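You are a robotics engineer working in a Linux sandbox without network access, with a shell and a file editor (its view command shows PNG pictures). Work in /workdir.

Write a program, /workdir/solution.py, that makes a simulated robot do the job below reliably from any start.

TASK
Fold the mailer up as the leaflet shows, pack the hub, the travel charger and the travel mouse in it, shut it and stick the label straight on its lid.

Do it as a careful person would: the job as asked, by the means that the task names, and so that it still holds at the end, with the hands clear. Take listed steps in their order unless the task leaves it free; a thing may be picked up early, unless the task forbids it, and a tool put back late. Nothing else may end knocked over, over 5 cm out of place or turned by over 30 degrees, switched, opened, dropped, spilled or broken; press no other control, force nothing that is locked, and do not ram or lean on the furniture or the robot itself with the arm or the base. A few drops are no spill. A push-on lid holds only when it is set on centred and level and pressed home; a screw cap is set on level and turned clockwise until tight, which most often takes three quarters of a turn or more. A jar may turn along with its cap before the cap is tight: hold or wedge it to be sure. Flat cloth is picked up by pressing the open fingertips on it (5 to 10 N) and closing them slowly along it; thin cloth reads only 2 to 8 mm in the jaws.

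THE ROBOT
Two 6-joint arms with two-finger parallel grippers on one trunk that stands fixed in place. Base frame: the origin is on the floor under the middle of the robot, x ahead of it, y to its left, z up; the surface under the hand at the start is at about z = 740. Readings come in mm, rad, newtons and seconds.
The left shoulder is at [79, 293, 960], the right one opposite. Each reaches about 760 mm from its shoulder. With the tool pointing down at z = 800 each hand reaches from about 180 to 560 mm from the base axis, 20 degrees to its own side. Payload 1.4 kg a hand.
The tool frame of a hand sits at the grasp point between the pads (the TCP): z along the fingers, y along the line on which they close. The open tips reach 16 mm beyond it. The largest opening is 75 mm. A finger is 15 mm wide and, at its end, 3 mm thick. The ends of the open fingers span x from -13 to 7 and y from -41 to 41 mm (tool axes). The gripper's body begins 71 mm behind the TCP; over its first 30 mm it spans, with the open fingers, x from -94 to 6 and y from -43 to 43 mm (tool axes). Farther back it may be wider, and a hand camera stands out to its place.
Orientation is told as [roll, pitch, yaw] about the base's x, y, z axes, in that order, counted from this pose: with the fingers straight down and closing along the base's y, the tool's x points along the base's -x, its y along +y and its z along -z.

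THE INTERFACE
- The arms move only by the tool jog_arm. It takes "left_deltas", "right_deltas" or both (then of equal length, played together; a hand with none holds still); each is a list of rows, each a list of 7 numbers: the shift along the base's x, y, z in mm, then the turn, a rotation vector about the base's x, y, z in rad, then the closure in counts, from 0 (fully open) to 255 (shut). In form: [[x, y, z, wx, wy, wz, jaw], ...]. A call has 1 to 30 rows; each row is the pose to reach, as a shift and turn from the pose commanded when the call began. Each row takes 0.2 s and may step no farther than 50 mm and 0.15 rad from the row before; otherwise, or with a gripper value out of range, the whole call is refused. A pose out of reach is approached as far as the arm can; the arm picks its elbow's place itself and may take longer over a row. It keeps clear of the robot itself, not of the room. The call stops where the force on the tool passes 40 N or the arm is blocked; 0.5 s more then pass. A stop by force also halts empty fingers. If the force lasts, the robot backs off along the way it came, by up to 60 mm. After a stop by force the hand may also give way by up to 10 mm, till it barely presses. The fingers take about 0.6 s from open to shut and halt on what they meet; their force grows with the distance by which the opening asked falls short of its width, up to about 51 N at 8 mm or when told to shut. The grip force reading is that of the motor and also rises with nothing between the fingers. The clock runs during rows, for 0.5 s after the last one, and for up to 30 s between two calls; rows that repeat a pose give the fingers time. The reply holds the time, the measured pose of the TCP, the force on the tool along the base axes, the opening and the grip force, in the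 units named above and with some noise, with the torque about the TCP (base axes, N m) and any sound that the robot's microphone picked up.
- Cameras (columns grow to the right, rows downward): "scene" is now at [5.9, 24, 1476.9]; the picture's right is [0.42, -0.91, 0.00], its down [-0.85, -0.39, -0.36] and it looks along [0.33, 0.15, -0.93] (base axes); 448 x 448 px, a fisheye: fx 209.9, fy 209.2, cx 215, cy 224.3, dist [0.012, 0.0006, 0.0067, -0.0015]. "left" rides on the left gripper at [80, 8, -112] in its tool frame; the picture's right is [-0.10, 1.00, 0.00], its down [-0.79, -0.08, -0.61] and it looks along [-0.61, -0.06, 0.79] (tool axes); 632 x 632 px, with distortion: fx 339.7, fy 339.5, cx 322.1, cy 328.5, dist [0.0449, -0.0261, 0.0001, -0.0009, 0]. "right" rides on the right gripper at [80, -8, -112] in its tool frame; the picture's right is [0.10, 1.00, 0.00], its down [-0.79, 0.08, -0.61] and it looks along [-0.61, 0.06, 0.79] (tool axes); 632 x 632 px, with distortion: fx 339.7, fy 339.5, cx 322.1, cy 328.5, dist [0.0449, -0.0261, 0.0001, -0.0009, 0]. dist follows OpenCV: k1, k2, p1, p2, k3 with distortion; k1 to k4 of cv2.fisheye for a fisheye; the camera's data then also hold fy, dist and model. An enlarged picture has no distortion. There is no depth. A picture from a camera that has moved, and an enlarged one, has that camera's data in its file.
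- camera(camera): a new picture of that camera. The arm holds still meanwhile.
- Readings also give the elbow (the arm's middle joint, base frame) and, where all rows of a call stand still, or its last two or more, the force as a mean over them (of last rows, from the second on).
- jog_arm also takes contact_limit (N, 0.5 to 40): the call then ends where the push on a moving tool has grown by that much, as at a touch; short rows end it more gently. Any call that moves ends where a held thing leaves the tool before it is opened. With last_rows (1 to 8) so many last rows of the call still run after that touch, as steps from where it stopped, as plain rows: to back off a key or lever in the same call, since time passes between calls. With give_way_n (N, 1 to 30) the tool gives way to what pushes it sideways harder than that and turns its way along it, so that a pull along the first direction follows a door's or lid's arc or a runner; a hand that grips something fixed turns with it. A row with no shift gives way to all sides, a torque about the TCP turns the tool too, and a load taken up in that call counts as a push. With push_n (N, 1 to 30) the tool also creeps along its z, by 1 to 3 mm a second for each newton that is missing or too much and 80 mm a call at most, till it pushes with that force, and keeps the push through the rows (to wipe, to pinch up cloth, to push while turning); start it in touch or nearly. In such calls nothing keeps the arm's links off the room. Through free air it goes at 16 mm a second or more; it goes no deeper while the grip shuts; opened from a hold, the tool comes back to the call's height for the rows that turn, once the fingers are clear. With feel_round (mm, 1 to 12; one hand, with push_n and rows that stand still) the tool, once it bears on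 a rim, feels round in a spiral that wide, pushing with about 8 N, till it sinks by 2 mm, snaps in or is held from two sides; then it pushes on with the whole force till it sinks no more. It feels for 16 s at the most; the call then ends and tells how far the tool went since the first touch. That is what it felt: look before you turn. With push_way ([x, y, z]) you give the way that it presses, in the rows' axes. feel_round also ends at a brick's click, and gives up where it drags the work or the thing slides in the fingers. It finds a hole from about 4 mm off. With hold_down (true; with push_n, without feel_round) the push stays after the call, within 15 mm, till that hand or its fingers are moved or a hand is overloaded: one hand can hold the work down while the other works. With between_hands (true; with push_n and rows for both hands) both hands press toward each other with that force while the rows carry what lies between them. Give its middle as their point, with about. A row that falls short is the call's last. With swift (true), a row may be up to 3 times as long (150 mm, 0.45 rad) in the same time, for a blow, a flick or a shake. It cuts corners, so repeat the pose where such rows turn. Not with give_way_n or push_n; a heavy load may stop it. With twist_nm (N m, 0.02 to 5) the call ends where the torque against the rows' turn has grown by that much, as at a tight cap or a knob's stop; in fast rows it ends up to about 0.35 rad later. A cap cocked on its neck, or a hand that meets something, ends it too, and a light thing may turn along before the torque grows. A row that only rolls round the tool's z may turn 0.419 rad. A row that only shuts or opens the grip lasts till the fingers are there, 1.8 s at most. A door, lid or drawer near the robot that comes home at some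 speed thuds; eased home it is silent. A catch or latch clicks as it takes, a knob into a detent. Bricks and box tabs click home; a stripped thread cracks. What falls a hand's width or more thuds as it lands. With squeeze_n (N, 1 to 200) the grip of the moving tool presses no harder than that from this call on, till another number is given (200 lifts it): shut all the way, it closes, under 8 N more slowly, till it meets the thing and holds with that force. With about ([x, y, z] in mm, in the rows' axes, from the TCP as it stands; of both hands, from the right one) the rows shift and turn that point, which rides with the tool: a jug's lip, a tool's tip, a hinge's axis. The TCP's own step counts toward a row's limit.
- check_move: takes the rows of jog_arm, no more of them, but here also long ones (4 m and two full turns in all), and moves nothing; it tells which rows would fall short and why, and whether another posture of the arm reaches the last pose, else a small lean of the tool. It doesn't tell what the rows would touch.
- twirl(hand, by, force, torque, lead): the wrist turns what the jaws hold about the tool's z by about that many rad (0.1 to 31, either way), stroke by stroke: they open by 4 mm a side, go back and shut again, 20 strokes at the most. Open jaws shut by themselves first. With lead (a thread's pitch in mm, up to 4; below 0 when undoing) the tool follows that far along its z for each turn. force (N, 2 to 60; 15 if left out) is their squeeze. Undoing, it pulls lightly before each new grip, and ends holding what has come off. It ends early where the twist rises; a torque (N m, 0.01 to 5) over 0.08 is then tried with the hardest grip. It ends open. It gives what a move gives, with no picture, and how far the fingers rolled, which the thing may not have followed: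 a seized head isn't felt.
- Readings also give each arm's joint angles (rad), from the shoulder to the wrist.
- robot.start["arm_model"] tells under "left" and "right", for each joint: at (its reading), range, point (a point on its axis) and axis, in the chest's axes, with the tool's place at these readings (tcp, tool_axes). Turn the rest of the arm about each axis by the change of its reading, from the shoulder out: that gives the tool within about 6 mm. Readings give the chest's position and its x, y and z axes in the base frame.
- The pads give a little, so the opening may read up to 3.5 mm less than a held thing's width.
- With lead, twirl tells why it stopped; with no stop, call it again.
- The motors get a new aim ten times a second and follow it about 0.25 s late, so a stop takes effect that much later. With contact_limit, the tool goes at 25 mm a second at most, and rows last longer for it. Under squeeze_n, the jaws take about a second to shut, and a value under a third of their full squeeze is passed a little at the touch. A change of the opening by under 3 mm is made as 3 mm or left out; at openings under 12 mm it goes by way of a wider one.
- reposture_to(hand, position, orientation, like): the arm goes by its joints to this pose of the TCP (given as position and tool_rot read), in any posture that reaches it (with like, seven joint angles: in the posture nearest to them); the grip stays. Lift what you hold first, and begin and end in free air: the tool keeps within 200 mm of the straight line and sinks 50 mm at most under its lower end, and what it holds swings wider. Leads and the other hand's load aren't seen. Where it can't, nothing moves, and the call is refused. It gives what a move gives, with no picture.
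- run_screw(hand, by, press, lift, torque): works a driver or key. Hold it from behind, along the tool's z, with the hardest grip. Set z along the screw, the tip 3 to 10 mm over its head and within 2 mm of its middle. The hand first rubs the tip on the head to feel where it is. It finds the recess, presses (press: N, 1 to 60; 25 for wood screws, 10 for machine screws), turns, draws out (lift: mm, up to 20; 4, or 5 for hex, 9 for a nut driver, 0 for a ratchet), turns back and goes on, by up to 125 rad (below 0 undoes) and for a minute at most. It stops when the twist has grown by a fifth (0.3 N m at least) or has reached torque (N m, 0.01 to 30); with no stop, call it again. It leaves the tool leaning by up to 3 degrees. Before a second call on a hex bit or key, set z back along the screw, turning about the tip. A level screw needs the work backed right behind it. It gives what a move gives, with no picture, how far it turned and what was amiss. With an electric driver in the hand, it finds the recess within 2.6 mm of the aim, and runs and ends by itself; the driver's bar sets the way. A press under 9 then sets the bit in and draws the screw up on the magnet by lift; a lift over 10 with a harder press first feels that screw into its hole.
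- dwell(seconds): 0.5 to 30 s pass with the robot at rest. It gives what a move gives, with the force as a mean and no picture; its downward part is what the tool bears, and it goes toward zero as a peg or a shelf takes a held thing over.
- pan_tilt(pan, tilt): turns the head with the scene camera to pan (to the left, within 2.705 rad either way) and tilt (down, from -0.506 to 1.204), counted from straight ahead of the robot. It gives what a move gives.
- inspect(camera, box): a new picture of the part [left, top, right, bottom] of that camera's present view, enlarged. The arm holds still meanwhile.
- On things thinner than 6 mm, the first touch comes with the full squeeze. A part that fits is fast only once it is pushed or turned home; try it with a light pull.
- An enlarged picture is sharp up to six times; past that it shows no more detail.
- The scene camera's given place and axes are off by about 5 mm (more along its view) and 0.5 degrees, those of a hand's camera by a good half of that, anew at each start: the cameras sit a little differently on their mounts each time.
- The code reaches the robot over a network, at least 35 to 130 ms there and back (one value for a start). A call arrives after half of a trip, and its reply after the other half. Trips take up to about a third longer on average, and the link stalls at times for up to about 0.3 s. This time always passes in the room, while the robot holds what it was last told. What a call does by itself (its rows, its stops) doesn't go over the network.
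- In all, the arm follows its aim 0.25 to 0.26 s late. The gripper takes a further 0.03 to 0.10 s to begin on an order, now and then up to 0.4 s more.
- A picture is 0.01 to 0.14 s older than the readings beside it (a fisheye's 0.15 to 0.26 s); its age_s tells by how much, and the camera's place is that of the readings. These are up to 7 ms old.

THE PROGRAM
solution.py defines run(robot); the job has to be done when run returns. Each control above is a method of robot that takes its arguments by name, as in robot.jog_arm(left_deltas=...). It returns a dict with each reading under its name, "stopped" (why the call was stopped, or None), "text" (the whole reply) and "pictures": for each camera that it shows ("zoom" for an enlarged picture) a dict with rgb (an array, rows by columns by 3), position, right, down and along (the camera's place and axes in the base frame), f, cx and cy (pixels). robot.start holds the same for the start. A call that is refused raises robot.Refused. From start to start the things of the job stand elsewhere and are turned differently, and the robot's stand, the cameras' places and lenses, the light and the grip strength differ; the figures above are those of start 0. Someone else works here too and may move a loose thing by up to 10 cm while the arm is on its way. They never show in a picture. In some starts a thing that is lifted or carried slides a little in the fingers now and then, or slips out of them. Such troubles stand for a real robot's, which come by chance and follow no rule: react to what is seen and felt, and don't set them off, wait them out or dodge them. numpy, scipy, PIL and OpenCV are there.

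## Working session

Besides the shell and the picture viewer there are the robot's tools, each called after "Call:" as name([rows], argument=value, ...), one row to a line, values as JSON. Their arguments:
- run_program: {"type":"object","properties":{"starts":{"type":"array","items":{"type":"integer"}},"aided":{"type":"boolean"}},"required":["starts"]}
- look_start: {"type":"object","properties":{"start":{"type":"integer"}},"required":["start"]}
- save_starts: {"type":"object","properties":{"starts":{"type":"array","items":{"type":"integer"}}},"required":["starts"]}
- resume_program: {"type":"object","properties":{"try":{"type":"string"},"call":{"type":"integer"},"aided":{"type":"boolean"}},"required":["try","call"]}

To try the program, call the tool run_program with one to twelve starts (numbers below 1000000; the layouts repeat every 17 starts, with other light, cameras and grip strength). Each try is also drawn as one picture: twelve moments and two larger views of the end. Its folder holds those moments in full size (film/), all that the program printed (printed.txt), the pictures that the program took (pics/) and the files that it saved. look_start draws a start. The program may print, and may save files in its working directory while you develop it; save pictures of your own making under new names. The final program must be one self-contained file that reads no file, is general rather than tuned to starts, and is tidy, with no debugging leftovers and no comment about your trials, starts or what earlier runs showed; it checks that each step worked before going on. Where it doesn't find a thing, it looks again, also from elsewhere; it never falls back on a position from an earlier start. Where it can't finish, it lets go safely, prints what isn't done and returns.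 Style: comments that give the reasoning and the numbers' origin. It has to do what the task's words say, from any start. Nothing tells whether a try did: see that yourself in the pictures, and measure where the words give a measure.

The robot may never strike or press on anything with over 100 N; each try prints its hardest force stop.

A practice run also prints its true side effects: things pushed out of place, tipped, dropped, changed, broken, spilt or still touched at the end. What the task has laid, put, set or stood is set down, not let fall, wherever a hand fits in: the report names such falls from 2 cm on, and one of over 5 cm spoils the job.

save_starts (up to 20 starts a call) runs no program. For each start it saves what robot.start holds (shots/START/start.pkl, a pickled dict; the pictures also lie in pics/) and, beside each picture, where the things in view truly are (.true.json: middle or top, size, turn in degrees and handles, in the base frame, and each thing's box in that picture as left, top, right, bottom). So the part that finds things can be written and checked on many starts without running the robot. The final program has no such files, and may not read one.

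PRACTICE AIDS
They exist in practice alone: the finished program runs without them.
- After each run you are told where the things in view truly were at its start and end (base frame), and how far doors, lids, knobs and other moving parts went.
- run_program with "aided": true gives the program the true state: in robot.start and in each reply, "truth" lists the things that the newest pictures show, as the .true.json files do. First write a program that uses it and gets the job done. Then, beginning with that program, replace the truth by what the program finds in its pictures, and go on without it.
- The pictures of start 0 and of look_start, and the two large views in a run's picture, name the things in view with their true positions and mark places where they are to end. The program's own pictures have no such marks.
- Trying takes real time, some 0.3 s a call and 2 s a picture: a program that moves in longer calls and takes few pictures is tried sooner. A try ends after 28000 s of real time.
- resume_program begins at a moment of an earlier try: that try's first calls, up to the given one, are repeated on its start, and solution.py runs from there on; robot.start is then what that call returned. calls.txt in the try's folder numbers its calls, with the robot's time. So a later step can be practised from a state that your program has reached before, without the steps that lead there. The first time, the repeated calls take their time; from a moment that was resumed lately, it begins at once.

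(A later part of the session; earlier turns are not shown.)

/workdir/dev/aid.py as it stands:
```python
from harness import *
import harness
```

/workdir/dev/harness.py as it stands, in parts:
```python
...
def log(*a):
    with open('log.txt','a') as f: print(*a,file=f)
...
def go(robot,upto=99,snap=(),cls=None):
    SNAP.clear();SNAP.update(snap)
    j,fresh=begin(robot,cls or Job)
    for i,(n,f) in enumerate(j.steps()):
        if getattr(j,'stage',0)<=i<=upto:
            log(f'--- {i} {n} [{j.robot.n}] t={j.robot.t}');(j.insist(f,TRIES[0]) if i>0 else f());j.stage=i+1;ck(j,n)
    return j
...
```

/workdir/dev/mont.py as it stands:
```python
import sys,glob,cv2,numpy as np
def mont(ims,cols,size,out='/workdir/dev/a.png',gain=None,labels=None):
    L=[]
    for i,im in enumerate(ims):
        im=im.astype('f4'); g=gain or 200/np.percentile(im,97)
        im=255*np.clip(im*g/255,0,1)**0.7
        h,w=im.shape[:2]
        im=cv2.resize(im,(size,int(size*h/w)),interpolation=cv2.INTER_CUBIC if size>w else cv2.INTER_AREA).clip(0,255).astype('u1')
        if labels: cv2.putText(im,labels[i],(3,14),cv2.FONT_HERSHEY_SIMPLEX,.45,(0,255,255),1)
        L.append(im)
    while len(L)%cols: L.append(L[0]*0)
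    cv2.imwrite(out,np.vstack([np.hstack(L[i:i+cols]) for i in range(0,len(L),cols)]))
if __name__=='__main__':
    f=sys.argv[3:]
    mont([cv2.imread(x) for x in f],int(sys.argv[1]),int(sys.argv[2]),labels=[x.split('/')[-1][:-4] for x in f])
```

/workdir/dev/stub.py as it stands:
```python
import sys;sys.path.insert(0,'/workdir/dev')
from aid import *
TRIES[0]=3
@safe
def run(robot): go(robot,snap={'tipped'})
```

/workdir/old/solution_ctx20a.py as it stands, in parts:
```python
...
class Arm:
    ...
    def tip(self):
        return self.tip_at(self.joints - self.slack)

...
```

View /workdir/dev/ends132.png

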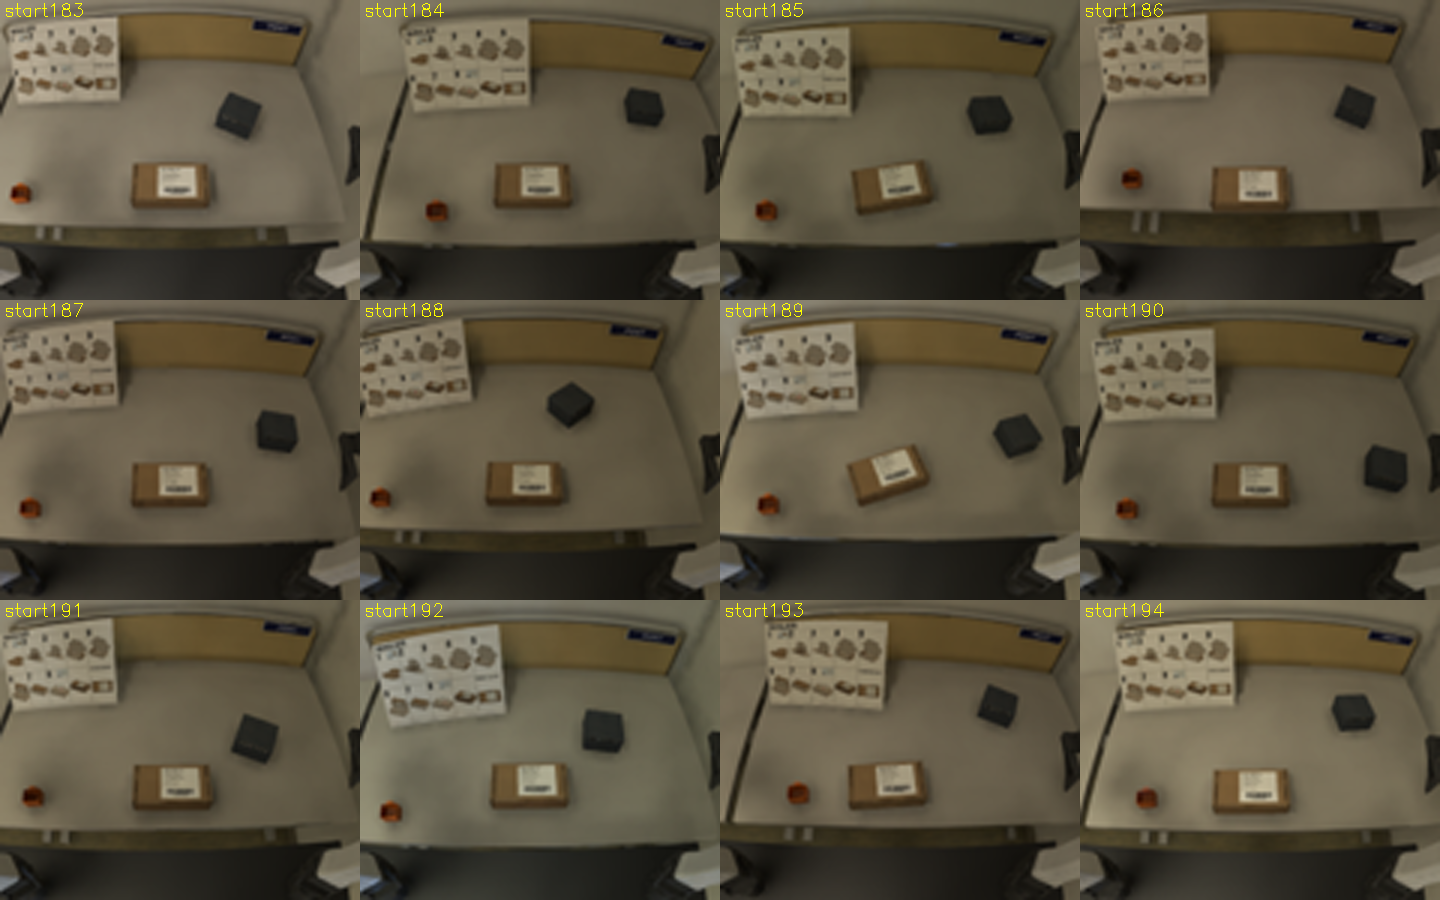

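View /workdir/dev/trays132.png

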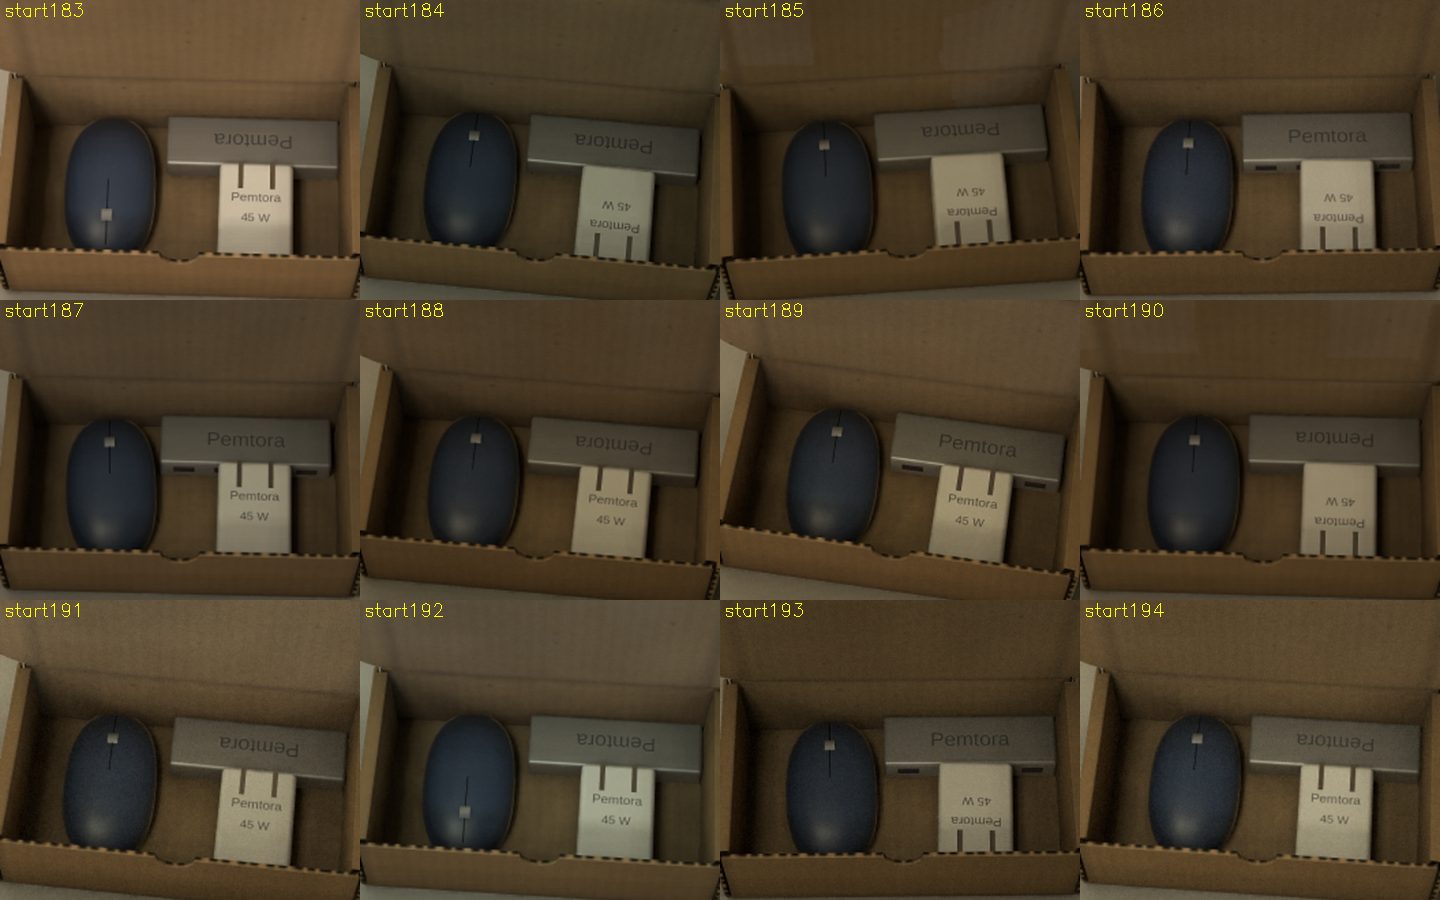

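```bash
cd /workdir; python - <<'EOF'
import re
for s in (190,):
    o=''
    for l in open(f'runs/132_start{s}/calls.txt'):
        n,t,_,k=l.split()[:4]
        o+={'jog_arm':'.','inspect':f'I{n}','camera':'C','check_move':'?','dwell':'d','reposture_to':'R','pan_tilt':'P'}[k]
    print(o)
EOF
cp dev/stub.py solution.py
cat > solution.py <<'EOF'
import sys;sys.path.insert(0,'/workdir/dev')
from aid import *
class J(Job):
    def catch_up(s,ends):
        f=lambda:log('     ',s.robot.n,*[f'{a.name[0]} {(a.tip[:2,3]).round()} lag {(e-a.tip[:3,3])[:2].round()} P{-a.push[2]:.0f} F{a.force.round()}' for a,e in ends.items()])
        f()
        try: super().catch_up(ends)
        finally: f()
    def raise_walls(s,side): pass
TRIES[0]=3
@safe
def run(robot): go(robot,upto=3,cls=J)
EOF
cp solution.py dev/stub_drag.py
```

```text
RR.PdCI7I8.C.C.C.C.C.C.C.C.I26.C.C.C.C.C.C.C.C.I44.C.I48I49I50I51I52I53I54I55???????????????????????????????????????????????????????????????????????????????????????????????????????????????????????????????????????????????????????????????????????????????????????????????????????????????????....C.............I285I286I287I288I289I290I291I292..C.............I309I310I311I312I313I314I315I316....C...........I333...C.............I351I352I353I354I355I356I357I358.I360??............I375.............dI390....I395I396??...........I410I411??.............I427I428............d...d..........d....I461.....I467..I470..d...d...d..........RR........I502...I506..I509..d...d............RR......I537...I541..I544...I548I549...C......I560.........I570I571.I573I574...C.......I586..........I597I598.I600I601..C......I611...........I623I624.....I630..I633......d.....I646.....I652..I655.......d....d.....I674I675..........d......I693..dC.I699I700.I702I703I704I705I706I707I708I709?????...C.........dC..dC...........................I761I762
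```

```bash
cd /workdir && cp old/solution_ctx20a.py solution.py; python - <<'EOF'
for s,a,b in ((187,395,512),(194,355,500)):
    o=''
    for l in open(f'runs/132_start{s}/calls.txt'):
        n,t,_,k=l.split()[:4]
        if a<=int(n)<=b: o+={'jog_arm':'.','inspect':f'I{n}','camera':f'C{n}','check_move':'?','dwell':'d','reposture_to':'R','pan_tilt':'P'}[k]
    print(s,o)
EOF
ls runs/132_start187/pics | grep png | tr '\n' ' ' | tail -c 900; cat dev/trays.py
```

```text
187 ....I399I400I401.I403I404I405I406I407I408I409I410..C413......I420...........I432I433.I435I436....C441......I448..........I459I460.....I466..I469.......d.....I483...I487......d....d.....I505I506......
194 I355..........I366I367.I369I370...C374.............I388I389I390I391I392I393I394I395....C400.....RR.......I415I416I417.I419I420I421I422I423I424I425I426...C430......I437..........I448I449.....I455..I458......d.....I471...I475......d....d.....I493I494......
187_zoom.png 204_zoom.png 220_zoom.png 235_zoom.png 241_zoom.png 242_zoom.png 256_zoom.png 257_zoom.png 272_zoom.png 273_zoom.png 315_zoom.png 320_zoom.png 356_zoom.png 362_zoom.png 365_zoom.png 395_zoom.png 397_zoom.png 398_zoom.png 403_left.png 411_zoom.png 423_zoom.png 424_zoom.png 427_zoom.png 428_zoom.png 431_right.png 445_zoom.png 446_zoom.png 447_zoom.png 449_zoom.png 450_zoom.png 451_zoom.png 452_zoom.png 453_zoom.png 454_zoom.png 455_zoom.png 456_zoom.png 459_right.png 467_zoom.png 479_zoom.png 480_zoom.png 482_zoom.png 483_zoom.png 488_left.png 496_zoom.png 507_zoom.png 508_zoom.png 514_zoom.png 518_zoom.png 533_zoom.png 537_zoom.png 556_zoom.png 557_zoom.png 576_zoom.png 580_left.png 582_zoom.png 583_zoom.png 585_zoom.png 586_zoom.png 587_zoom.png 588_zoom.png 589_zoom.png 590_zoom.png 591_zoom.png 592_zoom.png 602_right.png 615_left.png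 619_left.png 647_zoom.png 648_zoom.png """dev only: the last picture of the open tray in each start of an unaided run -> dev/a.png"""
import sys,glob,json,cv2,numpy as np
ims=[]
for r in sorted(glob.glob('/workdir/runs/%s_*'%sys.argv[1]),key=lambda r:int(r.split('start')[-1])):
    fs=sorted(glob.glob(r+'/pics/*_zoom.json'),key=lambda f:int(f.split('/')[-1].split('_')[0]))
    n=[int(f.split('/')[-1].split('_')[0]) for f in fs];F=[json.load(open(f))['f'] for f in fs]
    big=[i for i in range(1,len(F)) if F[i]>1500 and n[i]-n[i-1]==1 and F[i-1]<920]
    print(r[-8:],len(big),[n[i] for i in big])
    if not big: continue
    c=cv2.resize(cv2.imread(fs[big[-1]][:-4]+'png'),(360,360));cv2.putText(c,r.split('_')[-1],(4,16),0,.6,(0,255,255),1);ims.append(c[30*0:300])
while len(ims)%4: ims.append(ims[0]*0)
cv2.imwrite('/workdir/dev/a.png',np.vstack([np.hstack(ims[i:i+4]) for i in range(0,len(ims),4)]))
```

```bash
cd /workdir && ls runs/132_start194/pics | grep png | awk -F_ '$1>410 && $1<500' | tr '\n' ' '; A=runs/132_start187/pics; B=runs/132_start194/pics; python dev/mont.py 5 300 $A/427_zoom.png $A/431_right.png $A/445_zoom.png $A/459_right.png $A/467_zoom.png $(ls $B/*_left.png | awk -F/ '{split($NF,a,"_"); if (a[1]>410 && a[1]<500) print}') $B/460_zoom.png $B/462_zoom.png
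```

```text
411_zoom.png 413_zoom.png 414_zoom.png 418_left.png 432_zoom.png 433_zoom.png 434_zoom.png 435_zoom.png 436_zoom.png 437_zoom.png 438_zoom.png 439_zoom.png 445_left.png 460_zoom.png 461_zoom.png 462_zoom.png 464_zoom.png 465_zoom.png 466_zoom.png 467_zoom.png 468_zoom.png 469_zoom.png 470_zoom.png 471_zoom.png 475_left.png 483_zoom.png 494_zoom.png 495_zoom.png 
```

View /workdir/dev/a.png

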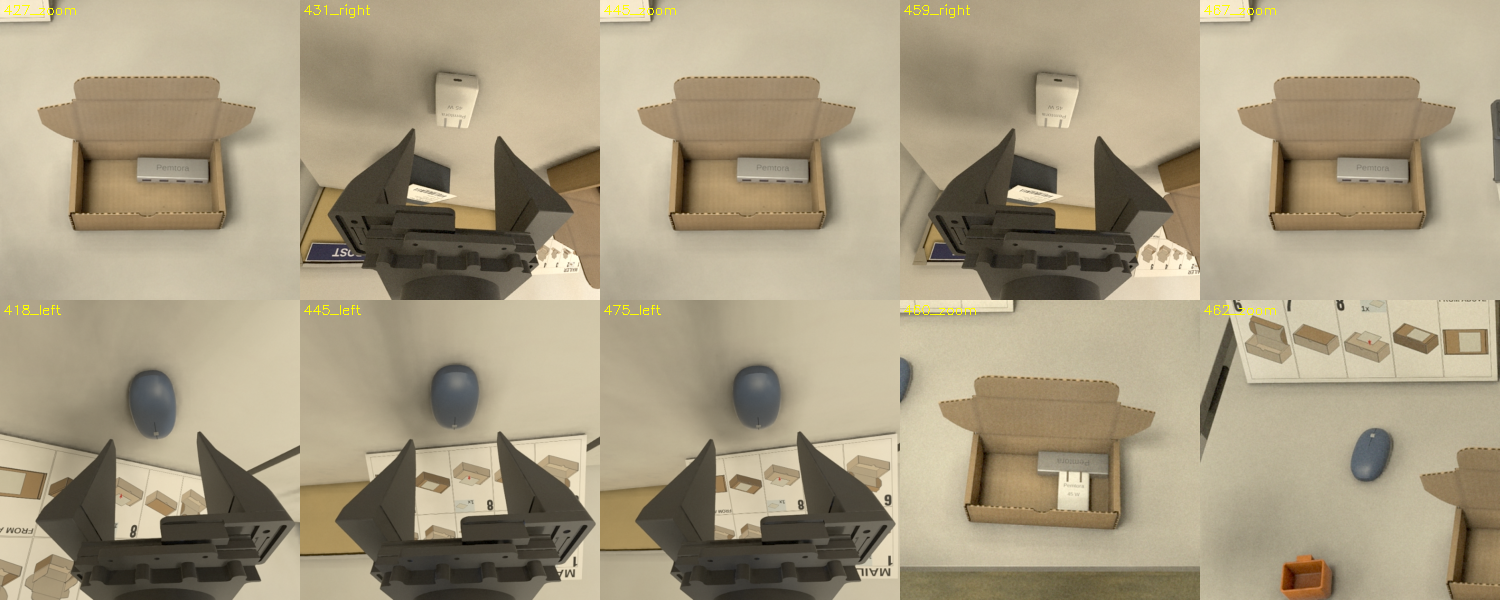

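```bash
cd /workdir && cmp solution.py old/solution_ctx20a.py && sed -n '384,399p' runs/132_start187/calls.txt | awk '{printf "%s:%s ",$1,$4}'
```

```text
384:jog_arm 385:camera 386:jog_arm 387:jog_arm 388:jog_arm 389:jog_arm 390:jog_arm 391:reposture_to 392:reposture_to 393:jog_arm 394:jog_arm 395:jog_arm 396:jog_arm 397:jog_arm 398:jog_arm 399:inspect 
```

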